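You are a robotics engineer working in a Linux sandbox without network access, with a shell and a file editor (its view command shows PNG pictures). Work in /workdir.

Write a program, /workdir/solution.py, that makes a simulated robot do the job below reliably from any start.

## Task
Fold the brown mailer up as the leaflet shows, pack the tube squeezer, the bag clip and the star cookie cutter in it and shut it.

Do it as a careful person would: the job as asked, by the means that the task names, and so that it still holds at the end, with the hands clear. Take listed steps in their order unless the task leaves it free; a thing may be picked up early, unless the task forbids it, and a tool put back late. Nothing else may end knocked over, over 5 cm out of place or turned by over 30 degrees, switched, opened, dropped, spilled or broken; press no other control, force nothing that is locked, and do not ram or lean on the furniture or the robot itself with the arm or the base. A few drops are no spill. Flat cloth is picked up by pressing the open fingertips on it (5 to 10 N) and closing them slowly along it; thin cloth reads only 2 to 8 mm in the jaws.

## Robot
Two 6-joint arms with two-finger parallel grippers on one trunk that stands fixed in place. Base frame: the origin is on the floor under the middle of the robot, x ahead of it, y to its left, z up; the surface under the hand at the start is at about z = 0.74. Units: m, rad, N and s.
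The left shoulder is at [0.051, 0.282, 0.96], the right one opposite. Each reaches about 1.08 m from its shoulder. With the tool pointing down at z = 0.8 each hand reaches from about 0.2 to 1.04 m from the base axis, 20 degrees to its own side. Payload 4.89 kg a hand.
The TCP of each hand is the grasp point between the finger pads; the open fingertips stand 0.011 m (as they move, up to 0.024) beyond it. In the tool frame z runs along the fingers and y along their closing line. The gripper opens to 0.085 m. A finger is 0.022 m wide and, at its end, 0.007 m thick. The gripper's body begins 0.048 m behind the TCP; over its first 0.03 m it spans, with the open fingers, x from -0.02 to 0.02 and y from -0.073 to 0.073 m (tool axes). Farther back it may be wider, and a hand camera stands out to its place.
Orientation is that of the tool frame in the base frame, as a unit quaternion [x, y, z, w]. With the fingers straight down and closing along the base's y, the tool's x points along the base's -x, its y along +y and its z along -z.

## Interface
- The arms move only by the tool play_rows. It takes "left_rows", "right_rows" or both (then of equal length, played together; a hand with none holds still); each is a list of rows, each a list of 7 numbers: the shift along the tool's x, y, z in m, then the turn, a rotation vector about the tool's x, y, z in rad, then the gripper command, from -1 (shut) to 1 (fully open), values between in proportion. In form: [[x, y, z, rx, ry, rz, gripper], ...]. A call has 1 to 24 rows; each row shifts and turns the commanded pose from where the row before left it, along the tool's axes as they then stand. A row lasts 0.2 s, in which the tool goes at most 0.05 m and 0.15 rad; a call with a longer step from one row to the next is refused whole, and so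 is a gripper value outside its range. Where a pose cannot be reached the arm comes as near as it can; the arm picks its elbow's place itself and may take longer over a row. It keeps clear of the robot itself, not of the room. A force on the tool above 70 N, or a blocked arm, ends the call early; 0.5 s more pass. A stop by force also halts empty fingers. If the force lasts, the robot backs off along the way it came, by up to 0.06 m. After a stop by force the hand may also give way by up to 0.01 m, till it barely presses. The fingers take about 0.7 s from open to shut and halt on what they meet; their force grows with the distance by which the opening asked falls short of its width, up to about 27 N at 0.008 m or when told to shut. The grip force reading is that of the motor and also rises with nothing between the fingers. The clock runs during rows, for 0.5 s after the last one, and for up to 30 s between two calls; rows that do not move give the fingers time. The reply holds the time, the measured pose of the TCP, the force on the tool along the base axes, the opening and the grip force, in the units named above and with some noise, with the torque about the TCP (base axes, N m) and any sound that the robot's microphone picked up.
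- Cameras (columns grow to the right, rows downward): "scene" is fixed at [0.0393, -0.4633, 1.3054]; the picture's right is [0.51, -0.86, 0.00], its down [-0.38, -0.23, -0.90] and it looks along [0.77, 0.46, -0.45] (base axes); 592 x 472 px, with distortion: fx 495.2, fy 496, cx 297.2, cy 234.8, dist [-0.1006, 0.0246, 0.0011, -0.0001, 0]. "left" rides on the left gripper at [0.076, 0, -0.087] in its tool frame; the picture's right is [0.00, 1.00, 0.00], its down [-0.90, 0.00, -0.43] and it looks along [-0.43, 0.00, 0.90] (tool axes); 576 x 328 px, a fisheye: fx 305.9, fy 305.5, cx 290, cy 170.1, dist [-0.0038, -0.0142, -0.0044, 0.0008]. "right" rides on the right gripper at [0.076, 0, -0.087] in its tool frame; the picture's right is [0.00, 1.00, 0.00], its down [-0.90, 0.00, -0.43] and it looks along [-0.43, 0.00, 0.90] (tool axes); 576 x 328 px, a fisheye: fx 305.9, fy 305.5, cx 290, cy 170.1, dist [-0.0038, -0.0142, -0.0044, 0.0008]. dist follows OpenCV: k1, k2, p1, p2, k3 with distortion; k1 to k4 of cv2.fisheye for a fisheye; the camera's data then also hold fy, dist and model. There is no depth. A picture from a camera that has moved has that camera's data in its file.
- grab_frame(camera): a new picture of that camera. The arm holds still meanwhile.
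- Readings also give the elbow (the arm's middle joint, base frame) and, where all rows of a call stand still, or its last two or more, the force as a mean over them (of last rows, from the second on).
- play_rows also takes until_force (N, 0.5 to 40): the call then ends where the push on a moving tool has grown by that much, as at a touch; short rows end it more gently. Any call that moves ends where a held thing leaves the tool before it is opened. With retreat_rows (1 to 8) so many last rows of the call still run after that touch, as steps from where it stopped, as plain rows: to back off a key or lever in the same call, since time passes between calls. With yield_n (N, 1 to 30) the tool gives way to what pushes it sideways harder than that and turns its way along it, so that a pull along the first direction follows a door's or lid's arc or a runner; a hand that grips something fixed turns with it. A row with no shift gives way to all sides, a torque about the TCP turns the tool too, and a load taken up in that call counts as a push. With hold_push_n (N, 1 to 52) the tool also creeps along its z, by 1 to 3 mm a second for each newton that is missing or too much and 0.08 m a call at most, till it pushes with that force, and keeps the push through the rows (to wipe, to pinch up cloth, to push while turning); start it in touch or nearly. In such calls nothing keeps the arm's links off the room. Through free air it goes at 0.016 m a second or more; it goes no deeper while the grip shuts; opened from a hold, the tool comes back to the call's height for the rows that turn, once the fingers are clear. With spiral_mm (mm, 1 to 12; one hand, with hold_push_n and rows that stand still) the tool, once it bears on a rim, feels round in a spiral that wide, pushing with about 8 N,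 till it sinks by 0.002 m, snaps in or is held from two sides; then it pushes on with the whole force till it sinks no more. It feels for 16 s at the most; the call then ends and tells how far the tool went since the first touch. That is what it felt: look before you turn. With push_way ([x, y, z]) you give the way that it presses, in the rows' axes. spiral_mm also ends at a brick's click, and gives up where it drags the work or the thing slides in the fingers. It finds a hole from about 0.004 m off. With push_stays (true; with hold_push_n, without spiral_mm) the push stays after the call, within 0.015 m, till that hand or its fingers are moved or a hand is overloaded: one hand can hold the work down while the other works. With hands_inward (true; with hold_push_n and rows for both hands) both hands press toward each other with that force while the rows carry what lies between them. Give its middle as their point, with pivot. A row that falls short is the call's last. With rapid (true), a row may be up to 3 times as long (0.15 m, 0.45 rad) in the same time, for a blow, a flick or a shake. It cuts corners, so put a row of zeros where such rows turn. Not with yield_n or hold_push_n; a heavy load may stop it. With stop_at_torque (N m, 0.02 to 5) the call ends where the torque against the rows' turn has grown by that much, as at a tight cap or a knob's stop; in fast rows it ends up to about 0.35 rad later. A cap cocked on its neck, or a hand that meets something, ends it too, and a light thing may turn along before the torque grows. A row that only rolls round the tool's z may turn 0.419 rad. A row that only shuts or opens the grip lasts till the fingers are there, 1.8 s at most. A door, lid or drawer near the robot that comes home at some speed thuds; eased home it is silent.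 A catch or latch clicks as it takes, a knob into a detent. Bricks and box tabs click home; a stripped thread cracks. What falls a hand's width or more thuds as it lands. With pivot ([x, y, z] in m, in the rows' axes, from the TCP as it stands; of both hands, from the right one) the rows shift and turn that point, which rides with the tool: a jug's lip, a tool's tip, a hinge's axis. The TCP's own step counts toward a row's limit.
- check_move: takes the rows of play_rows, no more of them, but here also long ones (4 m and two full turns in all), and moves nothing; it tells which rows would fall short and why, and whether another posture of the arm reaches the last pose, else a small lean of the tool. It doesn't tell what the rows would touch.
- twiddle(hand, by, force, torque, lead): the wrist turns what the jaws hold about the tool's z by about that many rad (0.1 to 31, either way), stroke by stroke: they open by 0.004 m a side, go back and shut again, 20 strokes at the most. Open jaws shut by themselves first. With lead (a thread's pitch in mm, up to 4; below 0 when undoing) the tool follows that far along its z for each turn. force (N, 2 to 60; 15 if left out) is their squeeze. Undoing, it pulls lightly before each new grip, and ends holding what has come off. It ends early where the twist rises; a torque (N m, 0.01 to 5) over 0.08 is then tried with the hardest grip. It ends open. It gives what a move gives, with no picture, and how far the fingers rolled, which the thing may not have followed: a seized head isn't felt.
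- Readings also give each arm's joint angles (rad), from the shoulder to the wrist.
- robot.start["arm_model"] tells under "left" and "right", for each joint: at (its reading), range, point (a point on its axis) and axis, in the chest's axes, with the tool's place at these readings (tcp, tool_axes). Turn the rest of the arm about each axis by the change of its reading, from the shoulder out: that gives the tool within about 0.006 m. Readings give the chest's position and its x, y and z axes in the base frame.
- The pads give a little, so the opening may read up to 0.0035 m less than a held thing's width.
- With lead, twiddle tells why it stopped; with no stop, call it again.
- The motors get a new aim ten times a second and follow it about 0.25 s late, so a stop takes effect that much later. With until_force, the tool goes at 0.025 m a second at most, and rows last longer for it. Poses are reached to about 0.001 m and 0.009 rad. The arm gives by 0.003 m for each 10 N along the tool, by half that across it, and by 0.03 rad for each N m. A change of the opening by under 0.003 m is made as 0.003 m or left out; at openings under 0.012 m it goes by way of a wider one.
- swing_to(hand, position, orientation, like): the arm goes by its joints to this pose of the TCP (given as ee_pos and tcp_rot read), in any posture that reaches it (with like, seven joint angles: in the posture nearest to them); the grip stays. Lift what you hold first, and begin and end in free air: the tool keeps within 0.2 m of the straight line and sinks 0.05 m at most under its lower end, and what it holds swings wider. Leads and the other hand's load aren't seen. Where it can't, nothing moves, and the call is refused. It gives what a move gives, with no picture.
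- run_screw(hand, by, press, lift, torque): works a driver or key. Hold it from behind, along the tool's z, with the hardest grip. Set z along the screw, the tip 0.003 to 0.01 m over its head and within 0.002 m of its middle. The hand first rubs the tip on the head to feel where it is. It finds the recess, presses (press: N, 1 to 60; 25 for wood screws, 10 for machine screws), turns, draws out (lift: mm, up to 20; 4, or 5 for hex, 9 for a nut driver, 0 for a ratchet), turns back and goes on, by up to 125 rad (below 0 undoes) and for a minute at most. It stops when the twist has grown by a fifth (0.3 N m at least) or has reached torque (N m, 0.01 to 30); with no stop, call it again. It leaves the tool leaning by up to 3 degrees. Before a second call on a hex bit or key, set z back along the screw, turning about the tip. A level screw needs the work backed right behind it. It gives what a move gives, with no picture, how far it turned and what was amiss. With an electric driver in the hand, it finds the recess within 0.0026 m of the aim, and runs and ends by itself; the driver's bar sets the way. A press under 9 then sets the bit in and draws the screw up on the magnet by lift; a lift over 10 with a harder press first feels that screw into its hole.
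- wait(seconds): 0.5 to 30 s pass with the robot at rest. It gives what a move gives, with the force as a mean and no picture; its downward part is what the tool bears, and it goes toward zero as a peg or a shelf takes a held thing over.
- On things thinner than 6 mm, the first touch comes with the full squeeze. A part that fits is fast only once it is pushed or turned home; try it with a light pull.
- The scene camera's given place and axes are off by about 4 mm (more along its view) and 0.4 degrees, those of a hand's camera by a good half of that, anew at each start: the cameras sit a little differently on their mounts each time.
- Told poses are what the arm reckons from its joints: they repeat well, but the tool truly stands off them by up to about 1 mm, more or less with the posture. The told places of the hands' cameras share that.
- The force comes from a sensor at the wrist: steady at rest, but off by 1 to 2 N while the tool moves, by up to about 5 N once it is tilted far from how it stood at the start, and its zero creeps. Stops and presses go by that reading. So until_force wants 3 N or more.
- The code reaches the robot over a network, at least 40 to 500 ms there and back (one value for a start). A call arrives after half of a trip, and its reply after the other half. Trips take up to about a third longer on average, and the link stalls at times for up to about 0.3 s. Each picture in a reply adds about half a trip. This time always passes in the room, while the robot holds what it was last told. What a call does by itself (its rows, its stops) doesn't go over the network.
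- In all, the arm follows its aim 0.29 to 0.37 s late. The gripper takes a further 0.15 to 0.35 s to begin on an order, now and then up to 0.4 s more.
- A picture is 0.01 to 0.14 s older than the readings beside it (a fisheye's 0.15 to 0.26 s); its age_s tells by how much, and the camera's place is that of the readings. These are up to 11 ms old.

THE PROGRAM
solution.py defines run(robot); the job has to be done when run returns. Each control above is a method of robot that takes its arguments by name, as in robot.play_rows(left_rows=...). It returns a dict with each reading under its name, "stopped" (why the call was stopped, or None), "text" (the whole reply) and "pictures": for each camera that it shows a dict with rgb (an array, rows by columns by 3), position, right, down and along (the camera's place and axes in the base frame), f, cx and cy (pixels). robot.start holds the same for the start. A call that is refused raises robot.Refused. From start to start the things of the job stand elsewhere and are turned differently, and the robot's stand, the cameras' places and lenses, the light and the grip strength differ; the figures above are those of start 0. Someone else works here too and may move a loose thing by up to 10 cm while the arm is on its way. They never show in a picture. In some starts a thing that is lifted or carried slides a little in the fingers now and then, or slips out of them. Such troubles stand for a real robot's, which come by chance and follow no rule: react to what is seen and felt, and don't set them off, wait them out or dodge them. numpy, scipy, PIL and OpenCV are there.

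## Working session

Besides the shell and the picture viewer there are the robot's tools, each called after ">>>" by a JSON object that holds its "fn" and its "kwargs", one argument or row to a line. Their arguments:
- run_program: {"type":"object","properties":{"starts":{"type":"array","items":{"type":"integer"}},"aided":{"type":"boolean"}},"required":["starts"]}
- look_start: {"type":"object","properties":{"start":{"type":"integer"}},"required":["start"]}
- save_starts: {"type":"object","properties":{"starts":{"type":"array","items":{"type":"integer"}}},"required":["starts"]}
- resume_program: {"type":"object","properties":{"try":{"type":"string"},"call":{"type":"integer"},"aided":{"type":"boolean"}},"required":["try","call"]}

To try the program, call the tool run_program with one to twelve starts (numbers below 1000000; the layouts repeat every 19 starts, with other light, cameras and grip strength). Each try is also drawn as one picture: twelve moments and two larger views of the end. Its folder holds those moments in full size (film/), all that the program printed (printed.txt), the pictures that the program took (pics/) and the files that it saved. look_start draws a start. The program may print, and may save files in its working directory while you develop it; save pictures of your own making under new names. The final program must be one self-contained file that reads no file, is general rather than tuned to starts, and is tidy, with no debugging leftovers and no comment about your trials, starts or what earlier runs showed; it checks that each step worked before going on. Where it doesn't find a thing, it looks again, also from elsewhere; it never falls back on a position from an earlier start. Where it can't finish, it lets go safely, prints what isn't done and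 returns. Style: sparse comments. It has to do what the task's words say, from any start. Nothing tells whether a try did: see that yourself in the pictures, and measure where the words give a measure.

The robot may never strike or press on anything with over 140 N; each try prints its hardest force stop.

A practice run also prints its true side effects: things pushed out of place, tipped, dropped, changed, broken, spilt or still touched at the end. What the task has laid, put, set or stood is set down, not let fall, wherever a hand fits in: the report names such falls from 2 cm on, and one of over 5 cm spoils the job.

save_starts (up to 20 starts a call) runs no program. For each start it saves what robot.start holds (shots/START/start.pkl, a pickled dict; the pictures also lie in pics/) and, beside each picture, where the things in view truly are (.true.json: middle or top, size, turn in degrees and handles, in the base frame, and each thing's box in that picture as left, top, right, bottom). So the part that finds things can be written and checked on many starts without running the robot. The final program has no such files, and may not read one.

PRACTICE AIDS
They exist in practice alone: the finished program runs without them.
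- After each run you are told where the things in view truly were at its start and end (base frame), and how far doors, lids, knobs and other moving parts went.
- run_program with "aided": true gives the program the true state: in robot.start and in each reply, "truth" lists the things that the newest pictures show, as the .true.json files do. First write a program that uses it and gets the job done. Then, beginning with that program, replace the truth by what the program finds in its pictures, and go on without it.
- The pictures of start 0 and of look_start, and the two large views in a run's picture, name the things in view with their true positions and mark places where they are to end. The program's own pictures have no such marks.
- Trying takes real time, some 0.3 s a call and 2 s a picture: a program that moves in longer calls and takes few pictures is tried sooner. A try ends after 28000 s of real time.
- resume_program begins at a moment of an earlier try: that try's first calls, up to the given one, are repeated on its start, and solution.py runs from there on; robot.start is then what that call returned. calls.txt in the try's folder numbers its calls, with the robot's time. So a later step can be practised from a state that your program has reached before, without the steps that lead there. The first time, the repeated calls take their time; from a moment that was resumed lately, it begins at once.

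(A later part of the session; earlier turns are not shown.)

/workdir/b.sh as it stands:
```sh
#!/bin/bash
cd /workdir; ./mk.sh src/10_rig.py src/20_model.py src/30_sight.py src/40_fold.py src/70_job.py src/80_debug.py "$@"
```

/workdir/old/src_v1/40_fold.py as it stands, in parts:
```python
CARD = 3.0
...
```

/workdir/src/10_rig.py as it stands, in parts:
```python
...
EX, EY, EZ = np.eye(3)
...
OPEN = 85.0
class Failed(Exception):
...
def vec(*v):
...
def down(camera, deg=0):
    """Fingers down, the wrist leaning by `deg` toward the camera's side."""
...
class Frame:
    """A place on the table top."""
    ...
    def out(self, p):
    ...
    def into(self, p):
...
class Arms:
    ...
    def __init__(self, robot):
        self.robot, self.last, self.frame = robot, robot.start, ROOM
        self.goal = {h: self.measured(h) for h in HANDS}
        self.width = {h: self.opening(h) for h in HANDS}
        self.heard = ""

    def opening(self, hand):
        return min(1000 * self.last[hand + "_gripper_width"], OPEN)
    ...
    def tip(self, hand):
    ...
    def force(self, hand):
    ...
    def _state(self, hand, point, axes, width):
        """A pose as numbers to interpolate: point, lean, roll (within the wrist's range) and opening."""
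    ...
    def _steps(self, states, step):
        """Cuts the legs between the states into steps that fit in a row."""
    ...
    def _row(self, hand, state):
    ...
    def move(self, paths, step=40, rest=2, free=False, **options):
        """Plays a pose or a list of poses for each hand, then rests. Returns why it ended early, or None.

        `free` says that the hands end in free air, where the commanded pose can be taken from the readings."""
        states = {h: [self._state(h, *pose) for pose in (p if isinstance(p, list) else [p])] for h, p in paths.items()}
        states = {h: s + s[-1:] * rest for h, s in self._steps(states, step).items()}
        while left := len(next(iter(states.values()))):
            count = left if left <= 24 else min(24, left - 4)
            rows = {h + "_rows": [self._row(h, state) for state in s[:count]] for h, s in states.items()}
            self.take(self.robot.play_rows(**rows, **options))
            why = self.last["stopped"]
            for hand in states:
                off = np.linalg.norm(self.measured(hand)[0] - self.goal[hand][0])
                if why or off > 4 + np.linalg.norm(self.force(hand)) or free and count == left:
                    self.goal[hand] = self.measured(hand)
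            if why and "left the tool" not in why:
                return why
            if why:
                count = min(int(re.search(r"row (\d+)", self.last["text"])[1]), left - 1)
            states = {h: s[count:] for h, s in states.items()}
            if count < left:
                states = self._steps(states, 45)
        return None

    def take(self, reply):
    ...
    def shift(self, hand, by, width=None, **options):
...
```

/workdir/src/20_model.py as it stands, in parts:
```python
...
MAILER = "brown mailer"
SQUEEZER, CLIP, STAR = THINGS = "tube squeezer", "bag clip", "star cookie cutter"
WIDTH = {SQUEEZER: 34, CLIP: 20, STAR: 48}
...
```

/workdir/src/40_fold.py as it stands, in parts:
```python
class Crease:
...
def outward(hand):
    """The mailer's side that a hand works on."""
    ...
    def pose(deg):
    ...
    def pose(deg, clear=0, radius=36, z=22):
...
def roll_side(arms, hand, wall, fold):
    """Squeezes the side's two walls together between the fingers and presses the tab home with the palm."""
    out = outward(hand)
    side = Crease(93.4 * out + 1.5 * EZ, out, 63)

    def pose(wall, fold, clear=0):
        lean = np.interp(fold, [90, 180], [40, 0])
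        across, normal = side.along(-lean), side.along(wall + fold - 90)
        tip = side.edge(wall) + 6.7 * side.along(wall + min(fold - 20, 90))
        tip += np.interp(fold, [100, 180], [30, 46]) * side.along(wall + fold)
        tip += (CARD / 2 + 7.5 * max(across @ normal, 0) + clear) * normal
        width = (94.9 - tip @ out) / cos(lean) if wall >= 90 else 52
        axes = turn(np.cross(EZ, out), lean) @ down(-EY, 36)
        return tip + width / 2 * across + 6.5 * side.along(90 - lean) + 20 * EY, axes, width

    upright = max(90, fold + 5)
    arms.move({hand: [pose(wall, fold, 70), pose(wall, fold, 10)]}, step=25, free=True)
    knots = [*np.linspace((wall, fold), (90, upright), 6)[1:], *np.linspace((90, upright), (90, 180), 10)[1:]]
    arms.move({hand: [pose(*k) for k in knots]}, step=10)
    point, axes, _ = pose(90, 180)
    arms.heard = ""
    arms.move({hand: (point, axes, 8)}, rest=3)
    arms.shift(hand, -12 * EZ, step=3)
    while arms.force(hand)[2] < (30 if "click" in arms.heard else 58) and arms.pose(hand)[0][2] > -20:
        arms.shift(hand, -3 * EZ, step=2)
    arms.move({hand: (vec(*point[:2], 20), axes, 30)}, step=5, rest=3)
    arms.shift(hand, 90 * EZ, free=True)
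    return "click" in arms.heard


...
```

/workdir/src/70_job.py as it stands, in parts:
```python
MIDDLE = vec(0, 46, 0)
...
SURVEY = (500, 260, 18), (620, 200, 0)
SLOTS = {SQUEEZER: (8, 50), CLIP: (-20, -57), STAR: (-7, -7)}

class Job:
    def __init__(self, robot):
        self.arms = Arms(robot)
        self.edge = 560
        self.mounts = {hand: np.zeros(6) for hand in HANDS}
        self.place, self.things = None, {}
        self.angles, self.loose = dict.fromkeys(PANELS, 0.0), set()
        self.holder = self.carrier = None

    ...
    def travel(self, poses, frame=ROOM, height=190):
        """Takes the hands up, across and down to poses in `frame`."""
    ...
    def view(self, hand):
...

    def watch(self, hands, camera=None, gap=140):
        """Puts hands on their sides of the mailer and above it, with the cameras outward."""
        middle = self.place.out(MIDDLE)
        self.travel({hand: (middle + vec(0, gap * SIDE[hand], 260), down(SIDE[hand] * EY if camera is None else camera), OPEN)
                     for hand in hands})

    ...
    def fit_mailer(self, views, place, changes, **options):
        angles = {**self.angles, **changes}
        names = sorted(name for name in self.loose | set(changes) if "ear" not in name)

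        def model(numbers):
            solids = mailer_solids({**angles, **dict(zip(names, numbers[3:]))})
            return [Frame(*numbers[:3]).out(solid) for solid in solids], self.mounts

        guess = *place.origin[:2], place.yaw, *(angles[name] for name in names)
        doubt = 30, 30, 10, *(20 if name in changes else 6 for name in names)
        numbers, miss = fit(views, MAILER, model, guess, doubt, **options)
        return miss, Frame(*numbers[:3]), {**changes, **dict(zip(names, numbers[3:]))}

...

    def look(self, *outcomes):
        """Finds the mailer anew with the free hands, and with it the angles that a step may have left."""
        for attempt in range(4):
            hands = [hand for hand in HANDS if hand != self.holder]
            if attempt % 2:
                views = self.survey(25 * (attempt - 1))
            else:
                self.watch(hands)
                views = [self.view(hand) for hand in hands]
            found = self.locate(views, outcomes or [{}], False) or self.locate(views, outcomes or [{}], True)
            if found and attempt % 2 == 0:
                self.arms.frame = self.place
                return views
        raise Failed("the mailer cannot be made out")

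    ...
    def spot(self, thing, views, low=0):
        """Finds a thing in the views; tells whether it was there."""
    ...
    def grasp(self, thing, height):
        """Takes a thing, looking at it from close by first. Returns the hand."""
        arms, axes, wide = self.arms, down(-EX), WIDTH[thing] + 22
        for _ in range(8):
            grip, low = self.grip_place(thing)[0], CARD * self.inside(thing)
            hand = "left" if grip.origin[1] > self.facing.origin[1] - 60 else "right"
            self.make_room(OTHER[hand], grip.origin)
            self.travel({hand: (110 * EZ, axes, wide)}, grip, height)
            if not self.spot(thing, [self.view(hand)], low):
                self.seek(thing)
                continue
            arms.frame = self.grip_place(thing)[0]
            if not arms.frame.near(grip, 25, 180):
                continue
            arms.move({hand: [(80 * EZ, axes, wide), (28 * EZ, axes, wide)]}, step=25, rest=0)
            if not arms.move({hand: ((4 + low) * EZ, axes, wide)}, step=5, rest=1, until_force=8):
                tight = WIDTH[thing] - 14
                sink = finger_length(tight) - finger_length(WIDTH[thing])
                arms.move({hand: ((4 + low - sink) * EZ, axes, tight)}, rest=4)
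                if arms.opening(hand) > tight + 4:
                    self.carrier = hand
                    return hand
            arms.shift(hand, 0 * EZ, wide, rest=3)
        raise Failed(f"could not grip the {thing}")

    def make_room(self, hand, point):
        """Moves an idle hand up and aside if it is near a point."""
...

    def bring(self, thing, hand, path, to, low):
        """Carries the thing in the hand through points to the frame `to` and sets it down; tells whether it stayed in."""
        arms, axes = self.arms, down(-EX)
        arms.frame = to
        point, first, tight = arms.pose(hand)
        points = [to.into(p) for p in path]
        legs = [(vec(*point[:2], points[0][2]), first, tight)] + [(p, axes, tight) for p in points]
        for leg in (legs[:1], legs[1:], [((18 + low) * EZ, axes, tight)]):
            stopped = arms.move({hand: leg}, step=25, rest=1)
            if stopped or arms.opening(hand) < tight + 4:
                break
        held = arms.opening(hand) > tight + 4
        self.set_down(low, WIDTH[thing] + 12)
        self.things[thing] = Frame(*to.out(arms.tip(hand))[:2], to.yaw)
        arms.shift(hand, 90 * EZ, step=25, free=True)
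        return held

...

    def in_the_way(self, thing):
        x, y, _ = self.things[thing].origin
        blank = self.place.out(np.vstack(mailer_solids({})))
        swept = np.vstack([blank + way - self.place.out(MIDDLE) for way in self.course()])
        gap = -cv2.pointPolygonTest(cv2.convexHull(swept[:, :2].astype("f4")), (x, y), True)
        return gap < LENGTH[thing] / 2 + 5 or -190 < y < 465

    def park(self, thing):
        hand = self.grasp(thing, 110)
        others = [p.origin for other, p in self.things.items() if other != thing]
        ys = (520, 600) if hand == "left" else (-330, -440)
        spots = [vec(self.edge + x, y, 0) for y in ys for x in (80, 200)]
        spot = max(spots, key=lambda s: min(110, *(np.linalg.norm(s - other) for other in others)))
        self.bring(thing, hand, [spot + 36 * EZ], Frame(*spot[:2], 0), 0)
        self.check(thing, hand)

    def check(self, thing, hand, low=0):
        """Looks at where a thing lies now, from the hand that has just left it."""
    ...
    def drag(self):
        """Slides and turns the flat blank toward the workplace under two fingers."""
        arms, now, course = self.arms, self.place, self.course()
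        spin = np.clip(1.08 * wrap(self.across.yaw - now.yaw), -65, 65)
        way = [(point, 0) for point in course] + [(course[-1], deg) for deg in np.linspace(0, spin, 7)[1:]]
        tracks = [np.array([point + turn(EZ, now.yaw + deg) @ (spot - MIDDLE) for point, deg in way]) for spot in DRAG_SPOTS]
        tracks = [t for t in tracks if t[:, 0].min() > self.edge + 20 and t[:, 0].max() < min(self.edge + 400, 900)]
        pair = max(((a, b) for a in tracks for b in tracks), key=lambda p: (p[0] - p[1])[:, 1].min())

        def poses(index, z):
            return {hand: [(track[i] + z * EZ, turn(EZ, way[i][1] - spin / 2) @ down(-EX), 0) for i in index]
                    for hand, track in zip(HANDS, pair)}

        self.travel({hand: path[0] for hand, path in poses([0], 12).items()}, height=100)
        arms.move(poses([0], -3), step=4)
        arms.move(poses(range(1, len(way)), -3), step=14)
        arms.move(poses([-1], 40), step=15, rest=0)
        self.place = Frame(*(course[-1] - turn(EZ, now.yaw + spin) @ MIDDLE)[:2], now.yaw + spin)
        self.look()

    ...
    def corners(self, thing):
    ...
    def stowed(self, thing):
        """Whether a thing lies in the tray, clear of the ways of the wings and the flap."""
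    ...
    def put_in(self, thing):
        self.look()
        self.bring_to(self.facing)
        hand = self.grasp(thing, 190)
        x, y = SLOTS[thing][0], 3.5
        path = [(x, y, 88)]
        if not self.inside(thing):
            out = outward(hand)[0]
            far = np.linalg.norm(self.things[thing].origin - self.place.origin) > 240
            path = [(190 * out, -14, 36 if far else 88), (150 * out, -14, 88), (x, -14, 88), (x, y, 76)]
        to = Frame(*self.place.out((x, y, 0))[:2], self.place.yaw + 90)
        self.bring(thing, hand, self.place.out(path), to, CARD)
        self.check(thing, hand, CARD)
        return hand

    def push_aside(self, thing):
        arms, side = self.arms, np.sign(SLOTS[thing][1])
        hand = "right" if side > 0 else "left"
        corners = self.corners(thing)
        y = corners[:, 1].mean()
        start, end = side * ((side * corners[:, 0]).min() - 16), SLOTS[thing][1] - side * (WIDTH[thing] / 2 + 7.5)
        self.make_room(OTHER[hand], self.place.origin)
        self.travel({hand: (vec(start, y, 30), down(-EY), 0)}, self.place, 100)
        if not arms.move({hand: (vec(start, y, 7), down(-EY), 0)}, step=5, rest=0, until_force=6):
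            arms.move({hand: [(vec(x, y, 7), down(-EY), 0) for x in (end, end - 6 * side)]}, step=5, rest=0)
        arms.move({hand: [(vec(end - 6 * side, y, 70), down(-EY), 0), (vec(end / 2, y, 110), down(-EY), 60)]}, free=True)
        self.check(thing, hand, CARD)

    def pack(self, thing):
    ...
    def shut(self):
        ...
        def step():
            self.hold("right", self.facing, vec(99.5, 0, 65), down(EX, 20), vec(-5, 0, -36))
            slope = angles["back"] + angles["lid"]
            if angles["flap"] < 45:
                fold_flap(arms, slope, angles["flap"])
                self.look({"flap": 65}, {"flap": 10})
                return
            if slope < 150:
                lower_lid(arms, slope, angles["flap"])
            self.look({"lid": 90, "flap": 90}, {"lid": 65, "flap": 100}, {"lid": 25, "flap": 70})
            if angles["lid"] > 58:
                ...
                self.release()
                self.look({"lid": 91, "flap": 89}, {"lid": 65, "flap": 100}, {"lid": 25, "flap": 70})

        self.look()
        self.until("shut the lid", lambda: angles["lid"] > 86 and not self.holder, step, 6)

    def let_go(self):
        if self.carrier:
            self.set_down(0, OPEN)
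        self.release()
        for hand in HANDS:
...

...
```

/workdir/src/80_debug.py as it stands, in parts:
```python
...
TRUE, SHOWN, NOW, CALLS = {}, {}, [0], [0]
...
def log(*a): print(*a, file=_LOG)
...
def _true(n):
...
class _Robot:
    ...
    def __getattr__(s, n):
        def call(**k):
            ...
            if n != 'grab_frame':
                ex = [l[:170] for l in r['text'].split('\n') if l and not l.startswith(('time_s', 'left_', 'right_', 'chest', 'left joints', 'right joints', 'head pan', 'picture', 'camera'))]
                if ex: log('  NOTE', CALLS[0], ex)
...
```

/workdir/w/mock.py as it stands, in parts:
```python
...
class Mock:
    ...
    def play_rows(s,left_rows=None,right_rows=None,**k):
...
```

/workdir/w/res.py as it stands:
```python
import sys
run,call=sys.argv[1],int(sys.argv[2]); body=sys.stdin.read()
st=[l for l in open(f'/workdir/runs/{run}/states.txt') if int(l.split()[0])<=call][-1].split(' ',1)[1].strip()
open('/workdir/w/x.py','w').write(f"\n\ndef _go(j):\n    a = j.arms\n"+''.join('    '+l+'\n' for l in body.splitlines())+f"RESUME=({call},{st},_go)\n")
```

```bash
cd /workdir && cut -c1-260 $(ls -d runs/* | tail -1)/log.txt
```

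```text
  NOTE 47 ['stops so far: 1, the hardest at 70 N']
47 84s mv:1323<travel l[470.2 294.1  12.6] F[1 1 0] w0 r[640.1  32.8  11.9] F[ 1  0 -1] w0 mailer@610,166,138 squeezer@616,-274,8 clip@488,521,0 cutter@607,526,-146
  NOTE 48 ['stops so far: 1, the hardest at 70 N']
48 86s mv:1323<drag l[471.  293.1   2.6] F[-3  1 13] w0 r[640.3  32.9   3.6] F[-3  0 12] w0
  NOTE 49 ['stops so far: 1, the hardest at 70 N']
0 [463.1 298.4   2.8] [ 3.4 -2.7 13.1] [-2.   0.  -0.1] 0.0 [-0.04, 0.32, 0.0, 2.39, 2.71, 1.57, 0.53] [ 4.6 -3.3 11.1] [0.0051, 0.0119, 0.0, 0.0, 0.0, 0.0, -1.0] [190.   -0.4   2.8]
  NOTE 50 ['stops so far: 1, the hardest at 70 N']
1 [452.7 305.8   2.4] [ 5.2 -3.3 14.3] [-1.2  0.1 -0.1] 0.0 [-0.05, 0.3, 0.0, 2.43, 2.73, 1.57, 0.51] [ 3.8 -2.8 10.9] [0.0051, 0.0119, 0.0, 0.0, 0.0, 0.0, -1.0] [192.7   0.1   2.4]
  NOTE 51 ['stops so far: 1, the hardest at 70 N']
2 [452.6 305.9   2.3] [ 5.3 -3.3 14.6] [-1.3  0.8  0.1] 0.0 [-0.05, 0.3, 0.0, 2.43, 2.73, 1.57, 0.51] [ 3.9 -2.6 11.1] [0.0, 0.0, 0.0, 0.0, 0.0, 0.0, -1.0] [192.8   0.1   2.3]
  NOTE 52 ['stops so far: 1, the hardest at 70 N']
3 [459.4 313.    2.5] [-6.8 -1.1 17.6] [-0.9  1.4  0.3] 0.0 [-0.07, 0.31, 0.0, 2.4, 2.71, 1.57, 0.44] [ 4.9  0.5 10. ] [-0.0123, -0.0008, 0.0, 0.0, 0.0, 0.063, -1.0] [192.7  -4.4   2.5]
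  NOTE 53 ['stops so far: 1, the hardest at 70 N']
4 [470.3 318.8   2.6] [-5.8 -1.8 16.4] [-1.   1.3 -0.2] 0.0 [-0.08, 0.32, 0.0, 2.38, 2.69, 1.57, 0.36] [ 4.9 -0.1 10.6] [-0.0123, 0.0, 0.0, 0.0, 0.0, 0.063, -1.0] [192.3  -6.    2.6]
  NOTE 54 ['stops so far: 2, the hardest at 70 N', 'stopped in row 1 (left hand): the force on the tool passed its limit at 70 N (the readings are from after the stop); the commanded pose is now the measured one']
5 [479.6 323.3   3. ] [0.3 1.2 1.8] [-1.1 -0.4  0. ] 0.0 [-0.09, 0.33, 0.0, 2.36, 2.69, 1.57, 0.3] [-0.1  0.   1.6] [-0.0123, 0.0008, -0.0, 0.0, 0.0, 0.063, -1.0] [189.7 -10.8   3. ]
```

```bash
cd /workdir && sed -i "s/if 'stops so far/XX/" src/80_debug.py && sed -i "s/'picture', 'camera'))\]/'picture', 'camera', 'stops so far'))]/" src/80_debug.py && python3 w/res.py 035_start9 45 <<'E'
m0 = a.move
def mv(paths, **k):
    if k.get('step') != 14: return m0(paths, **k)
    st = a._steps({h: [a._state(h, *p) for p in paths[h]] for h in paths}, 3)
    for i in range(0, 60, 2):
        rows = {h + '_rows': [a._row(h, st[h][i]), a._row(h, st[h][i + 1])] for h in st}
        r = a.robot.play_rows(**rows); a.take(r)
        log(i, a.tip('left'), a.force('left'), vec(*r['left_torque']) * 10, a.force('right'), _true(MAILER).into(a.tip('left')), _true(MAILER).into(a.tip('right')), TRUE['right inner']['now'])
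        if r['stopped']: log(r['text']); break
    raise Failed('x')
a.move = mv
j.let_go = lambda: 0
j.drag()
E
./b.sh w/x.py
```

```text
built
```

>>> {"fn": "resume_program", "kwargs": {
  "try": "035_start9",
  "call": 45,
  "aided": true
}}

```text
start 9: the program ran to its end; ended at 120 s after 33 calls; force stops 0; side effects: post mailer left back ear is still touched; post mailer right inner is still touched; picture: runs/037_start9/film.png
truly, at the start (base frame, m): brown mailer middle [0.701, 0.119, 0.741], turned 143.0 degrees; tube squeezer middle [0.616, -0.274, 0.748], turned 8.0 degrees; brown mailer inside top [0.699, 0.116, 0.743], turned 143.0 degrees; bag clip middle [0.861, 0.299, 0.748], turned -26.0 degrees; star cookie cutter middle [0.541, 0.358, 0.748], turned -160.0 degrees; brown mailer tuck flap middle [0.554, -0.073, 0.741], turned to -0.0 degrees (shut 90.0, open 0.0); brown mailer lid middle [0.601, -0.012, 0.741], turned to -0.0 degrees (shut 90.0, open 0.0); brown mailer left lid wing middle [0.685, -0.075, 0.741], turned to 0.0 degrees (shut 90.0, open 0.0); brown mailer right lid wing middle [0.518, 0.052, 0.741], turned to 0.0 degrees (shut 90.0, open 0.0); brown mailer back wall middle [0.651, 0.053, 0.741], turned to -0.0 degrees (shut 90.0, open 0.0); brown mailer right inner wall middle [0.547, 0.237, 0.741], turned to -0.0 degrees (shut 90.0, open 0.0); brown mailer left back ear middle [0.741, -0.014, 0.741], turned to 0.0 degrees (shut 90.0, open 0.0); brown mailer right wall top middle [0.574, 0.216, 0.741], turned to -0.0 degrees (shut 90.0, open 0.0); brown mailer right front ear middle [0.661, 0.252, 0.741], turned to -0.0 degrees (shut 90.0, open 0.0); brown mailer right outer wall middle [0.601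, 0.195, 0.741], turned to -0.0 degrees (shut 90.0, open 0.0); brown mailer right back ear middle [0.562, 0.123, 0.741], turned to 0.0 degrees (shut 90.0, open 0.0)
truly, at the end (base frame, m): brown mailer middle [0.606, 0.155, 0.742], turned 104.0 degrees; tube squeezer middle [0.616, -0.274, 0.748], turned 8.0 degrees; brown mailer inside top [0.602, 0.154, 0.743], turned 104.0 degrees; bag clip middle [0.488, 0.521, 0.748], turned 0.0 degrees; star cookie cutter middle [0.607, 0.526, 0.748], turned -146.0 degrees; brown mailer left back ear middle [0.554, 0.027, 0.741], turned to -0.0 degrees (shut 90.0, open 0.0); brown mailer right inner wall middle [0.559, 0.344, 0.741], turned to 0.4 degrees (shut 90.0, open 0.0); brown mailer right wall top middle [0.568, 0.311, 0.741], turned to -0.3 degrees (shut 90.0, open 0.0); brown mailer right outer wall middle [0.576, 0.277, 0.742], turned to -0.1 degrees (shut 90.0, open 0.0); brown mailer left lid wing middle [0.472, 0.014, 0.742], turned to 0.2 degrees (shut 90.0, open 0.0); brown mailer left outer wall middle [0.636, 0.034, 0.742], turned to 0.0 degrees (shut 90.0, open 0.0); brown mailer left wall top middle [0.644, 0.0, 0.742], turned to -0.0 degrees (shut 90.0, open 0.0); brown mailer right front ear middle [0.658, 0.284, 0.742], turned to 0.0 degrees (shut 90.0, open 0.0); brown mailer back wall middle [0.525, 0.135, 0.741], turned to -0.0 degrees (shut 90.0, open 0.0); brown mailer right back ear middle [0.5, 0.245, 0.742], turned to 0.0 degrees (shut 90.0, open 0.0); brown mailer left inner wall middle [0.652, -0.033, 0.742], turned to -0.0 degrees (shut 90.0, open 0.0)
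truly, parts that move: brown mailer tuck flap turns from 90 (shut) to 0 (open) degrees: -0 at the start, -0 to -0 on the way, 0 at the end; brown mailer lid turns from 90 (shut) to 0 (open) degrees: -0 at the start, -0 to -0 on the way, 0 at the end; brown mailer left lid wing turns from 90 (shut) to 0 (open) degrees: 0 at the start, 0 to 0.2 on the way, 0.2 at the end; brown mailer right lid wing turns from 90 (shut) to 0 (open) degrees: 0 at the start, 0 to 0 on the way, 0 at the end; brown mailer back wall turns from 90 (shut) to 0 (open) degrees: -0 at the start, -0 to -0 on the way, -0 at the end; brown mailer right inner wall turns from 90 (shut) to 0 (open) degrees: -0 at the start, -0 to 0.6 on the way, 0.4 at the end; brown mailer left back ear turns from 90 (shut) to 0 (open) degrees: 0 at the start, 0 to 0.3 on the way, -0 at the end; brown mailer right wall top turns from 90 (shut) to 0 (open) degrees: -0 at the start, -0.5 to -0 on the way, -0.3 at the end
Failed x
end 78 119.8
```

```bash
cd /workdir && cut -c1-200 $(ls -d runs/* | tail -1)/log.txt
```

```text
47 84s mv:1323<travel l[470.2 293.7  13. ] F[1 1 0] w0 r[641.1  32.8  12. ] F[ 1  0 -1] w0 mailer@610,166,138 squeezer@616,-274,8 clip@488,521,0 cutter@607,526,-146
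48 86s mv:1323<drag l[471.2 292.7   2.3] F[-4  1 16] w0 r[640.1  32.    3.5] F[-1 -2 12] w0
0 [469.2 294.6   2.5] [ 4.7 -3.8 15.1] [-0.5  0.7  0. ] [ 4.8 -3.6 11.7] [188.6  -0.5   2.5] [-111.5   80.1    3.6] 0.3
2 [464.5 298.    2.5] [ 4.4 -3.9 15.1] [-0.4  0.3  0. ] [ 4.7 -3.5 10.8] [189.4  -0.4   2.5] [-111.1   80.2    3.5] 0.2
4 [460.  301.5   2.6] [ 4.7 -3.6 14.3] [-0.9  0.1  0.1] [ 3.4 -2.6 10.8] [190.1  -0.4   2.6] [-110.1   80.     3.5] 0.2
6 [455.5 304.4   2.7] [ 4.8 -3.9 14.9] [-0.5  0.5  0. ] [ 4.5 -3.7 11.3] [190.4  -0.    2.7] [-109.4   80.     3.5] 0.2
8 [453.1 306.3   2.5] [ 4.6 -1.9 15.2] [-1.5 -0.3  0.1] [ 4.7 -3.6 11.4] [191.3  -0.4   2.5] [-108.6   79.8    3.4] 0.2
10 [454.3 308.3   2.6] [-4.6 -3.3 16.9] [-1.6  1.5 -0.1] [ 5.   0.2 10.6] [191.    0.    2.6] [-108.7   79.8    3.5] 0.3
12 [458.  311.2   2.5] [-5.6 -3.1 17.7] [-1.4  1.7 -0.6] [5.2 0.4 9.8] [191.1  -0.7   2.5] [-108.1   80.7    3.4] 0.3
14 [463.2 314.1   2.4] [-5.2 -1.7 17.6] [-1.8  0.9 -0.3] [ 5.2  0.4 10.1] [190.9   0.3   2.4] [-108.2   80.6    3.4] 0.5
16 [467.1 316.5   2.4] [-7.2 -2.9 19.7] [-0.8  1.9 -0.5] [ 4.9  1.2 10.5] [191.4  -0.8   2.4] [-107.3   81.2    3.6] 0.3
18 [471.3 318.8   2.4] [-6.9 -1.6 18.6] [-2.   1.3 -0.7] [ 5.9  1.2 10. ] [191.   -2.9   2.4] [-107.    82.     3.6] 0.3
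20 [476.3 321.4   2.5] [-6.6 -2.5 17.1] [-0.9  0.6 -0.4] [ 4.3  0.2 11.2] [191.1  -1.5   2.5] [-107.6   81.5    3.4] 0.3
22 [481.2 323.5   2.6] [-6.3 -1.6 17.9] [-1.   1.3  0. ] [4.8 1.7 9.8] [190.5  -3.9   2.6] [-107.4   81.9    3.6] 0.3
24 [485.3 325.8   2.4] [-6.4 -2.8 17.9] [-1.3  1.5  0.5] [ 5.2  1.1 10.3] [191.2  -5.1   2.4] [-106.3   82.9    3.3] 0.4
26 [490.4 327.4   2.3] [-6.9 -1.3 18.3] [-1.7  1.7 -0.2] [ 5.1  0.  10.3] [190.2  -2.7   2.3] [-107.6   82.6    3.5] 0.4
28 [495.4 329.7   2.2] [-7.2 -1.5 18.5] [-0.5  1.7 -0.5] [ 4.7 -0.2 11.1] [190.   -5.4   2.2] [-107.5   82.8    3.6] 0.4
30 [500.8 331.4   2.6] [-6.9 -1.  18. ] [-1.3  1.3 -0.1] [ 5.4  1.3 10.4] [189.9  -3.9   2.6] [-107.7   82.9    3.5] 0.3
32 [505.5 332.8   2.3] [-7.3 -3.5 19.1] [-0.7  0.8  0.5] [ 5.4  0.3 11.2] [190.   -5.    2.3] [-106.4   84.2    3.4] 0.6
34 [510.6 334.2   2.5] [-6.8 -1.1 17.9] [-1.4  1.5  0.3] [ 5.5 -0.1 10.7] [189.5  -7.2   2.5] [-106.3   84.8    3.6] 0.3
36 [515.4 335.4   2.3] [-7.4 -2.4 18.6] [-1.6  1.1 -0.7] [4.9 1.4 9.9] [189.3  -5.9   2.3] [-107.3   83.4    3.6] 0.3
38 [520.3 336.4   2.2] [-7.1 -1.7 18.5] [-1.4  1.2  0.3] [ 6.1  0.4 10. ] [189.3  -7.    2.2] [-106.6   84.8    3.4] 0.5
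40 [525.8 337.5   2.4] [-7.4  0.4 17.9] [-1.   1.6 -0.4] [ 5.2 -0.5 10.7] [189.8  -6.7   2.4] [-106.8   83.2    3.5] 0.4
42 [530.8 338.2   2.3] [-6.6  0.6 17. ] [-0.5  0.8  0.6] [ 5.4 -1.5 10.6] [189.7  -7.7   2.3] [-105.8   84.8    3.6] 0.5
44 [535.7 338.9   2.3] [-6.9  1.4 19.2] [-1.   1.8  0.2] [ 5.3  0.2 11.4] [189.4  -9.6   2.3] [-105.2   85.     3.4] 0.4
46 [540.8 339.4   2.4] [-6.6 -1.1 16.4] [ 0.1 -0.4 -0.1] [ 5.4  0.9 11.1] [189.1  -8.2   2.4] [-106.1   84.4    3.3] 0.3
48 [546.6 339.9   2.4] [-7.3 -1.4 17.9] [-1.7  1.1  0.4] [ 5.7  0.4 10.6] [188.9  -9.9   2.4] [-105.2   86.1    3.4] 0.4
50 [552.  340.3   2.4] [-6.2 -1.4 16.1] [-1.1  1.1 -0.2] [ 4.4 -0.1 10. ] [188.7  -9.    2.4] [-106.2   85.     3.4] 0.5
52 [557.3 340.6   2.3] [-5.2  0.6 14.9] [-1.   0.7 -0.2] [ 5.2 -1.2 10.5] [188.4 -11.1   2.3] [-105.5   85.9    3.4] 0.4
54 [561.7 340.5   2.3] [-7.2  0.7 18. ] [-1.6  1.9 -0.6] [ 5.6 -0.1 10.8] [188.2 -12.3   2.3] [-104.7   86.9    3.2] 0.3
56 [566.9 340.6   2.3] [-7.2  0.  16.6] [-1.   1.5 -0.1] [ 4.3 -1.6 12.9] [188.4 -10.    2.3] [-105.4   86.3    3.2] 0.4
58 [572.2 340.1   2.5] [-6.6  1.3 16.3] [-0.6  1.9  0.2] [ 5.7 -1.4 12.7] [187.8 -12.    2.5] [-104.9   86.8    3.5] 0.4
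```

```bash
cd /workdir && python3 - <<'E'
s=open('src/10_rig.py').read()
s=s.replace('''            if why and "left the tool" not in why:
                return why
''','''            if why and (self.carrier or "left the tool" not in why):
                return why
''')
s=s.replace('''        self.heard = ""

    def opening''','''        self.heard, self.carrier = "", None

    def opening''')
open('src/10_rig.py','w').write(s)

s=open('src/40_fold.py').read()
s=s.replace('''    arms.move({hand: [pose(*k) for k in knots]}, step=10)
    point, axes, _ = pose(90, 180)
    arms.heard = ""
    arms.move({hand: (point, axes, 8)}, rest=3)
''','''    arms.heard = ""
    if arms.move({hand: [pose(*k) for k in knots]}, step=10, until_force=26):
        arms.shift(hand, 90 * EZ, step=15, free=True)
        return False
    point, axes, _ = pose(90, 180)
    arms.move({hand: (point, axes, 8)}, rest=3)
''')
open('src/40_fold.py','w').write(s)

s=open('src/70_job.py').read()
s=s.replace('SLOTS = {SQUEEZER: (8, 50), CLIP: (-20, -57), STAR: (-7, -7)}','SLOTS = {SQUEEZER: (8, 49), CLIP: (-20, -56), STAR: (-6, -6)}')
s=s.replace("self.holder = self.carrier = None","self.holder = None")
s=s.replace('''name for name in self.loose | set(changes) if "ear" not in name)''','''name for name in self.loose | set(changes) if not name.endswith(("ear", "top", "inner")))''')
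s=s.replace('''    def watch(self, hands, camera=None, gap=140):
        """Puts hands on their sides of the mailer and above it, with the cameras outward."""
        middle = self.place.out(MIDDLE)
''','''    def watch(self, hands, camera=None, gap=140, over=MIDDLE):
        """Puts hands on their sides of the mailer and above it, with the cameras outward."""
        middle = self.place.out(over)
''')
s=s.replace("def look(self, *outcomes):","def look(self, *outcomes, over=MIDDLE):").replace("                self.watch(hands)\n","                self.watch(hands, over=over)\n")
s=s.replace("step=14)","step=8)")
s=s.replace("self.carrier = hand","arms.carrier = hand")
old=s[s.index("    def bring(self"):s.index("    def in_the_way(")]
new='''    def bring(self, thing, path, to, low):
        """Carries the thing in the hand through points to the frame `to`, sets it down and looks where it lies."""
        arms, hand, axes = self.arms, self.arms.carrier, down(-EX)
        arms.frame = to
        point, first, tight = arms.pose(hand)
        legs = [(vec(*point[:2], path[0][2]), first, tight)] + [(to.into(p), axes, tight) for p in path]
        if not arms.move({hand: legs}, step=25):
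            self.things[thing] = to
            self.spot(thing, [self.view(hand)], path[-1][2] - 4)
            slid = np.clip(to.into(self.things[thing].origin)[0], -20, 20)
            arms.move({hand: [(vec(-slid, 0, z), axes, tight) for z in (path[-1][2], low + 14)]}, rest=0, until_force=5)
        self.set_down(WIDTH[thing] + 10)
        self.things[thing] = Frame(*to.out(arms.tip(hand))[:2], to.yaw)
        arms.move({hand: (vec(*arms.pose(hand)[0][:2], 105), *arms.pose(hand)[1:])}, step=25, free=True)
        self.check(thing, hand, low)

    def set_down(self, width):
        """Lowers what is still in the hand till it rests, and lets go."""
        arms = self.arms
        hand, arms.carrier = arms.carrier, None
        point, axes, tight = arms.pose(hand)
        if arms.opening(hand) > tight + 4:
            arms.move({hand: (vec(*point[:2], 1.5), axes, tight)}, step=2.5, rest=1, until_force=4)
        arms.shift(hand, 0 * EZ, width, rest=3)

'''
s=s.replace(old,new)
s=s.replace('''        self.bring(thing, hand, [spot + 36 * EZ], Frame(*spot[:2], 0), 0)
        self.check(thing, hand)
''','''        self.bring(thing, [spot + 32 * EZ], Frame(*spot[:2], 0), 0)
''')
s=s.replace('''        self.bring(thing, hand, self.place.out(path), to, CARD)
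        self.check(thing, hand, CARD)
        return hand
''','''        self.bring(thing, self.place.out(path), to, CARD)
''')
s=s.replace("36 if far else 88","32 if far else 88")
s=s.replace("(WIDTH[thing] / 2 + 7.5)","(WIDTH[thing] / 2 + 10.5)").replace("(side * corners[:, 0]).min() - 16)","(side * corners[:, 0]).min() - 18)")
s=s.replace('''        if self.carrier:
            self.set_down(0, OPEN)
''','''        if self.arms.carrier:
            self.set_down(60)
''')
s=s.replace('''                self.look({"lid": 91, "flap": 89}, {"lid": 65, "flap": 100}, {"lid": 25, "flap": 70})

        self.look()
''','''                self.look({"lid": 91, "flap": 89}, {"lid": 65, "flap": 100}, {"lid": 25, "flap": 70}, over=190 * EY)

        self.look()
        self.make_room("right", self.place.origin)
        self.travel({"left": (vec(0, -8, 110), down(-EY), OPEN)}, self.place)
        for thing in THINGS:
            self.check(thing, "left", CARD)
        for thing in THINGS:
            if not self.stowed(thing):
                self.pack(thing)
''')
open('src/70_job.py','w').write(s)
E
grep -n "carrier" src/70_job.py; ./b.sh
```

```text
200:                    arms.carrier = hand
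214:        arms, hand, axes = self.arms, self.arms.carrier, down(-EX)
231:        hand, arms.carrier = arms.carrier, None
521:        if self.arms.carrier:
built
```

>>> {"fn": "run_program", "kwargs": {
  "starts": [5,6,7,8,10,11,12,13,14,15,16,18],
  "aided": true
}}

```text
start 5: the program ran to its end; ended at 1108 s after 428 calls; force stops 0; side effects: none; picture: runs/038_start5/film.png
truly, at the start (base frame, m): brown mailer middle [0.494, 0.082, 0.741], turned -110.0 degrees; tube squeezer middle [0.51, -0.353, 0.748], turned -133.0 degrees; brown mailer inside top [0.498, 0.081, 0.743], turned -110.0 degrees; bag clip middle [0.578, 0.367, 0.748], turned -178.0 degrees; star cookie cutter middle [0.771, 0.164, 0.748], turned 139.0 degrees; brown mailer left inner wall middle [0.561, 0.264, 0.741], turned to -0.0 degrees (shut 90.0, open 0.0); brown mailer left wall top middle [0.55, 0.232, 0.741], turned to -0.0 degrees (shut 90.0, open 0.0); brown mailer left outer wall middle [0.538, 0.2, 0.741], turned to -0.0 degrees (shut 90.0, open 0.0); brown mailer left back ear middle [0.61, 0.16, 0.741], turned to 0.0 degrees (shut 90.0, open 0.0); brown mailer right lid wing middle [0.612, -0.073, 0.741], turned to 0.0 degrees (shut 90.0, open 0.0); brown mailer left front ear middle [0.457, 0.216, 0.741], turned to -0.0 degrees (shut 90.0, open 0.0); leaflet middle [0.811, -0.285, 0.873], turned -100.0 degrees; brown mailer right back ear middle [0.532, -0.051, 0.741], turned to 0.0 degrees (shut 90.0, open 0.0); brown mailer left lid wing middle [0.685, 0.124, 0.741], turned to 0.0 degrees (shut 90.0, open 0.0); brown mailer lid middle [0.649, 0.026, 0.741], turned to -0.0 degrees (shut 90.0, open 0.0); brown mailer tuck flap middle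 [0.722, -0.001, 0.741], turned to -0.0 degrees (shut 90.0, open 0.0)
truly, at the end (base frame, m): brown mailer right wall top middle [0.487, 0.032, 0.804], turned to 93.2 degrees (shut 90.0, open 0.0); brown mailer left wall top middle [0.487, 0.213, 0.805], turned to 87.9 degrees (shut 90.0, open 0.0); brown mailer right lid wing middle [0.489, 0.044, 0.779], turned to 98.4 degrees (shut 90.0, open 0.0); brown mailer left lid wing middle [0.488, 0.2, 0.78], turned to 100.2 degrees (shut 90.0, open 0.0); brown mailer right outer wall middle [0.487, 0.029, 0.773], turned to 89.6 degrees (shut 90.0, open 0.0); brown mailer left outer wall middle [0.487, 0.216, 0.773], turned to 89.6 degrees (shut 90.0, open 0.0); brown mailer right inner wall middle [0.487, 0.036, 0.773], turned to 86.1 degrees (shut 90.0, open 0.0); brown mailer back wall middle [0.538, 0.123, 0.773], turned to 91.1 degrees (shut 90.0, open 0.0); brown mailer lid middle [0.487, 0.122, 0.802], turned to 91.5 degrees (shut 90.0, open 0.0); leaflet middle [0.811, -0.285, 0.873], turned -100.0 degrees; brown mailer front wall middle [0.435, 0.122, 0.773], turned to 89.3 degrees (shut 90.0, open 0.0)
truly, parts that move: brown mailer left inner wall turns from 90 (shut) to 0 (open) degrees: -0 at the start, -0 to 120.4 on the way, 91.5 at the end; brown mailer left wall top turns from 90 (shut) to 0 (open) degrees: -0 at the start, -0 to 89.4 on the way, 87.9 at the end; brown mailer left outer wall turns from 90 (shut) to 0 (open) degrees: -0 at the start, -0.1 to 90.4 on the way, 89.6 at the end; brown mailer left back ear turns from 90 (shut) to 0 (open) degrees: 0 at the start, -27.9 to 149.5 on the way, 89.5 at the end; brown mailer right lid wing turns from 90 (shut) to 0 (open) degrees: 0 at the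 start, 0 to 167.5 on the way, 98.4 at the end; brown mailer left front ear turns from 90 (shut) to 0 (open) degrees: -0 at the start, -23.9 to 153.7 on the way, 89.4 at the end; brown mailer right back ear turns from 90 (shut) to 0 (open) degrees: 0 at the start, -27.9 to 149.3 on the way, 90 at the end; brown mailer left lid wing turns from 90 (shut) to 0 (open) degrees: 0 at the start, 0 to 169.4 on the way, 100.2 at the end
end 428 1105.1

start 6: the program ran to its end; ended at 956 s after 436 calls; force stops 0; side effects: none; picture: runs/038_start6/film.png
truly, at the start (base frame, m): brown mailer middle [0.696, 0.016, 0.741], turned -83.0 degrees; tube squeezer middle [0.569, -0.184, 0.748], turned 91.0 degrees; brown mailer inside top [0.7, 0.017, 0.743], turned -83.0 degrees; bag clip middle [0.828, 0.282, 0.748], turned 165.0 degrees; star cookie cutter middle [0.693, 0.47, 0.748], turned -11.0 degrees; brown mailer right front ear middle [0.629, -0.105, 0.741], turned to -0.0 degrees (shut 90.0, open 0.0); brown mailer left inner wall middle [0.671, 0.209, 0.741], turned to -0.0 degrees (shut 90.0, open 0.0); brown mailer front wall middle [0.614, 0.006, 0.741], turned to 0.0 degrees (shut 90.0, open 0.0); brown mailer right outer wall middle [0.711, -0.108, 0.741], turned to -0.0 degrees (shut 90.0, open 0.0); brown mailer right wall top middle [0.716, -0.142, 0.741], turned to -0.0 degrees (shut 90.0, open 0.0); brown mailer left wall top middle [0.676, 0.175, 0.741], turned to -0.0 degrees (shut 90.0, open 0.0); brown mailer right inner wall middle [0.72, -0.176, 0.741], turned to -0.0 degrees (shut 90.0, open 0.0); brown mailer left front ear middle [0.601, 0.118, 0.741], turned to -0.0 degrees (shut 90.0, open 0.0); brown mailer left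 outer wall middle [0.68, 0.14, 0.741], turned to -0.0 degrees (shut 90.0, open 0.0); brown mailer right back ear middle [0.791, -0.085, 0.741], turned to 0.0 degrees (shut 90.0, open 0.0); brown mailer left back ear middle [0.763, 0.138, 0.741], turned to 0.0 degrees (shut 90.0, open 0.0)
truly, at the end (base frame, m): brown mailer left wall top middle [0.616, 0.212, 0.805], turned to 82.9 degrees (shut 90.0, open 0.0); brown mailer right wall top middle [0.614, 0.031, 0.804], turned to 93.7 degrees (shut 90.0, open 0.0); brown mailer left lid wing middle [0.617, 0.2, 0.78], turned to 99.4 degrees (shut 90.0, open 0.0); brown mailer right lid wing middle [0.615, 0.043, 0.779], turned to 99.3 degrees (shut 90.0, open 0.0); brown mailer left inner wall middle [0.616, 0.208, 0.775], turned to 96.4 degrees (shut 90.0, open 0.0); brown mailer left outer wall middle [0.616, 0.215, 0.773], turned to 89.6 degrees (shut 90.0, open 0.0); brown mailer right outer wall middle [0.614, 0.028, 0.773], turned to 89.6 degrees (shut 90.0, open 0.0); brown mailer back wall middle [0.666, 0.121, 0.773], turned to 91.1 degrees (shut 90.0, open 0.0); brown mailer lid middle [0.615, 0.122, 0.802], turned to 91.5 degrees (shut 90.0, open 0.0); brown mailer front wall middle [0.563, 0.122, 0.773], turned to 89.3 degrees (shut 90.0, open 0.0); leaflet middle [0.984, -0.301, 0.873], turned -97.0 degrees
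truly, parts that move: brown mailer right front ear turns from 90 (shut) to 0 (open) degrees: -0 at the start, -22.3 to 151 on the way, 89.4 at the end; brown mailer left inner wall turns from 90 (shut) to 0 (open) degrees: -0 at the start, -0 to 120.8 on the way, 96.4 at the end; brown mailer front wall turns from 90 (shut) to 0 (open) degrees: 0 at the start, 0 to 144.5 on the way, 89.3 at the end; brown mailer right outer wall turns from 90 (shut) to 0 (open) degrees: -0 at the start, -0.1 to 90.5 on the way, 89.6 at the end; brown mailer right wall top turns from 90 (shut) to 0 (open) degrees: -0 at the start, -0.2 to 94.5 on the way, 93.7 at the end; brown mailer left wall top turns from 90 (shut) to 0 (open) degrees: -0 at the start, -0 to 83.7 on the way, 82.9 at the end; brown mailer right inner wall turns from 90 (shut) to 0 (open) degrees: -0 at the start, -0 to 123.4 on the way, 85.6 at the end; brown mailer left front ear turns from 90 (shut) to 0 (open) degrees: -0 at the start, -22.3 to 153.1 on the way, 89.4 at the end
end 436 954.7

start 7: the program ran to its end; ended at 998 s after 434 calls; force stops 0; side effects: none; picture: runs/038_start7/film.png
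truly, at the start (base frame, m): brown mailer middle [0.629, 0.033, 0.741], turned 118.0 degrees; tube squeezer middle [0.529, -0.361, 0.748], turned -150.0 degrees; brown mailer inside top [0.625, 0.031, 0.743], turned 118.0 degrees; bag clip middle [0.487, 0.233, 0.748], turned -147.0 degrees; star cookie cutter middle [0.487, 0.339, 0.748], turned 162.0 degrees; brown mailer left lid wing middle [0.533, -0.137, 0.741], turned to 0.0 degrees (shut 90.0, open 0.0); brown mailer left back ear middle [0.609, -0.104, 0.741], turned to 0.0 degrees (shut 90.0, open 0.0); brown mailer lid middle [0.483, -0.044, 0.741], turned to -0.0 degrees (shut 90.0, open 0.0); brown mailer right front ear middle [0.648, 0.171, 0.741], turned to -0.0 degrees (shut 90.0, open 0.0); brown mailer tuck flap middle [0.415, -0.08, 0.741], turned to -0.0 degrees (shut 90.0, open 0.0); brown mailer back wall middle [0.555, -0.006, 0.741], turned to -0.0 degrees (shut 90.0, open 0.0); brown mailer right inner wall middle [0.538, 0.204, 0.741], turned to -0.0 degrees (shut 90.0, open 0.0); stock carton middle [0.965, 0.5, 0.85], turned -94.0 degrees; brown mailer left outer wall middle [0.687, -0.077, 0.741], turned to -0.0 degrees (shut 90.0, open 0.0); brown mailer left wall top middle [0.704, -0.108, 0.741], turned to -0.0 degrees (shut 90.0, open 0.0); brown mailer right wall top middle [0.554, 0.174, 0.741], turned to -0.0 degrees (shut 90.0, open 0.0)
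truly, at the end (base frame, m): brown mailer right wall top middle [0.488, 0.035, 0.804], turned to 93.6 degrees (shut 90.0, open 0.0); brown mailer left wall top middle [0.488, 0.216, 0.805], turned to 83.9 degrees (shut 90.0, open 0.0); brown mailer right lid wing middle [0.49, 0.048, 0.779], turned to 99.8 degrees (shut 90.0, open 0.0); brown mailer left lid wing middle [0.49, 0.204, 0.78], turned to 99.6 degrees (shut 90.0, open 0.0); brown mailer right outer wall middle [0.488, 0.032, 0.773], turned to 89.6 degrees (shut 90.0, open 0.0); brown mailer back wall middle [0.539, 0.126, 0.773], turned to 91.1 degrees (shut 90.0, open 0.0); brown mailer left outer wall middle [0.488, 0.219, 0.773], turned to 89.6 degrees (shut 90.0, open 0.0); brown mailer lid middle [0.489, 0.126, 0.802], turned to 91.5 degrees (shut 90.0, open 0.0); brown mailer front wall middle [0.437, 0.126, 0.773], turned to 89.3 degrees (shut 90.0, open 0.0); stock carton middle [0.965, 0.5, 0.85], turned -94.0 degrees; stock carton middle [0.965, 0.51, 0.78], turned -87.0 degrees
truly, parts that move: brown mailer left lid wing turns from 90 (shut) to 0 (open) degrees: 0 at the start, -0.3 to 168.7 on the way, 99.6 at the end; brown mailer left back ear turns from 90 (shut) to 0 (open) degrees: 0 at the start, -27.9 to 149.9 on the way, 89.5 at the end; brown mailer lid turns from 90 (shut) to 0 (open) degrees: -0 at the start, -76.6 to 91.5 on the way, 91.5 at the end; brown mailer right front ear turns from 90 (shut) to 0 (open) degrees: -0 at the start, -26.4 to 155.7 on the way, 89.4 at the end; brown mailer tuck flap turns from 90 (shut) to 0 (open) degrees: -0 at the start, -0 to 114.3 on the way, 88.1 at the end; brown mailer back wall turns from 90 (shut) to 0 (open) degrees: -0 at the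 start, -0.1 to 147 on the way, 91.1 at the end; brown mailer right inner wall turns from 90 (shut) to 0 (open) degrees: -0 at the start, -0 to 121.4 on the way, 85.8 at the end; brown mailer left outer wall turns from 90 (shut) to 0 (open) degrees: -0 at the start, -0 to 90.4 on the way, 89.6 at the end
end 434 996.5

start 8: the program ran to its end; ended at 928 s after 427 calls; force stops 0; side effects: none; picture: runs/038_start8/film.png
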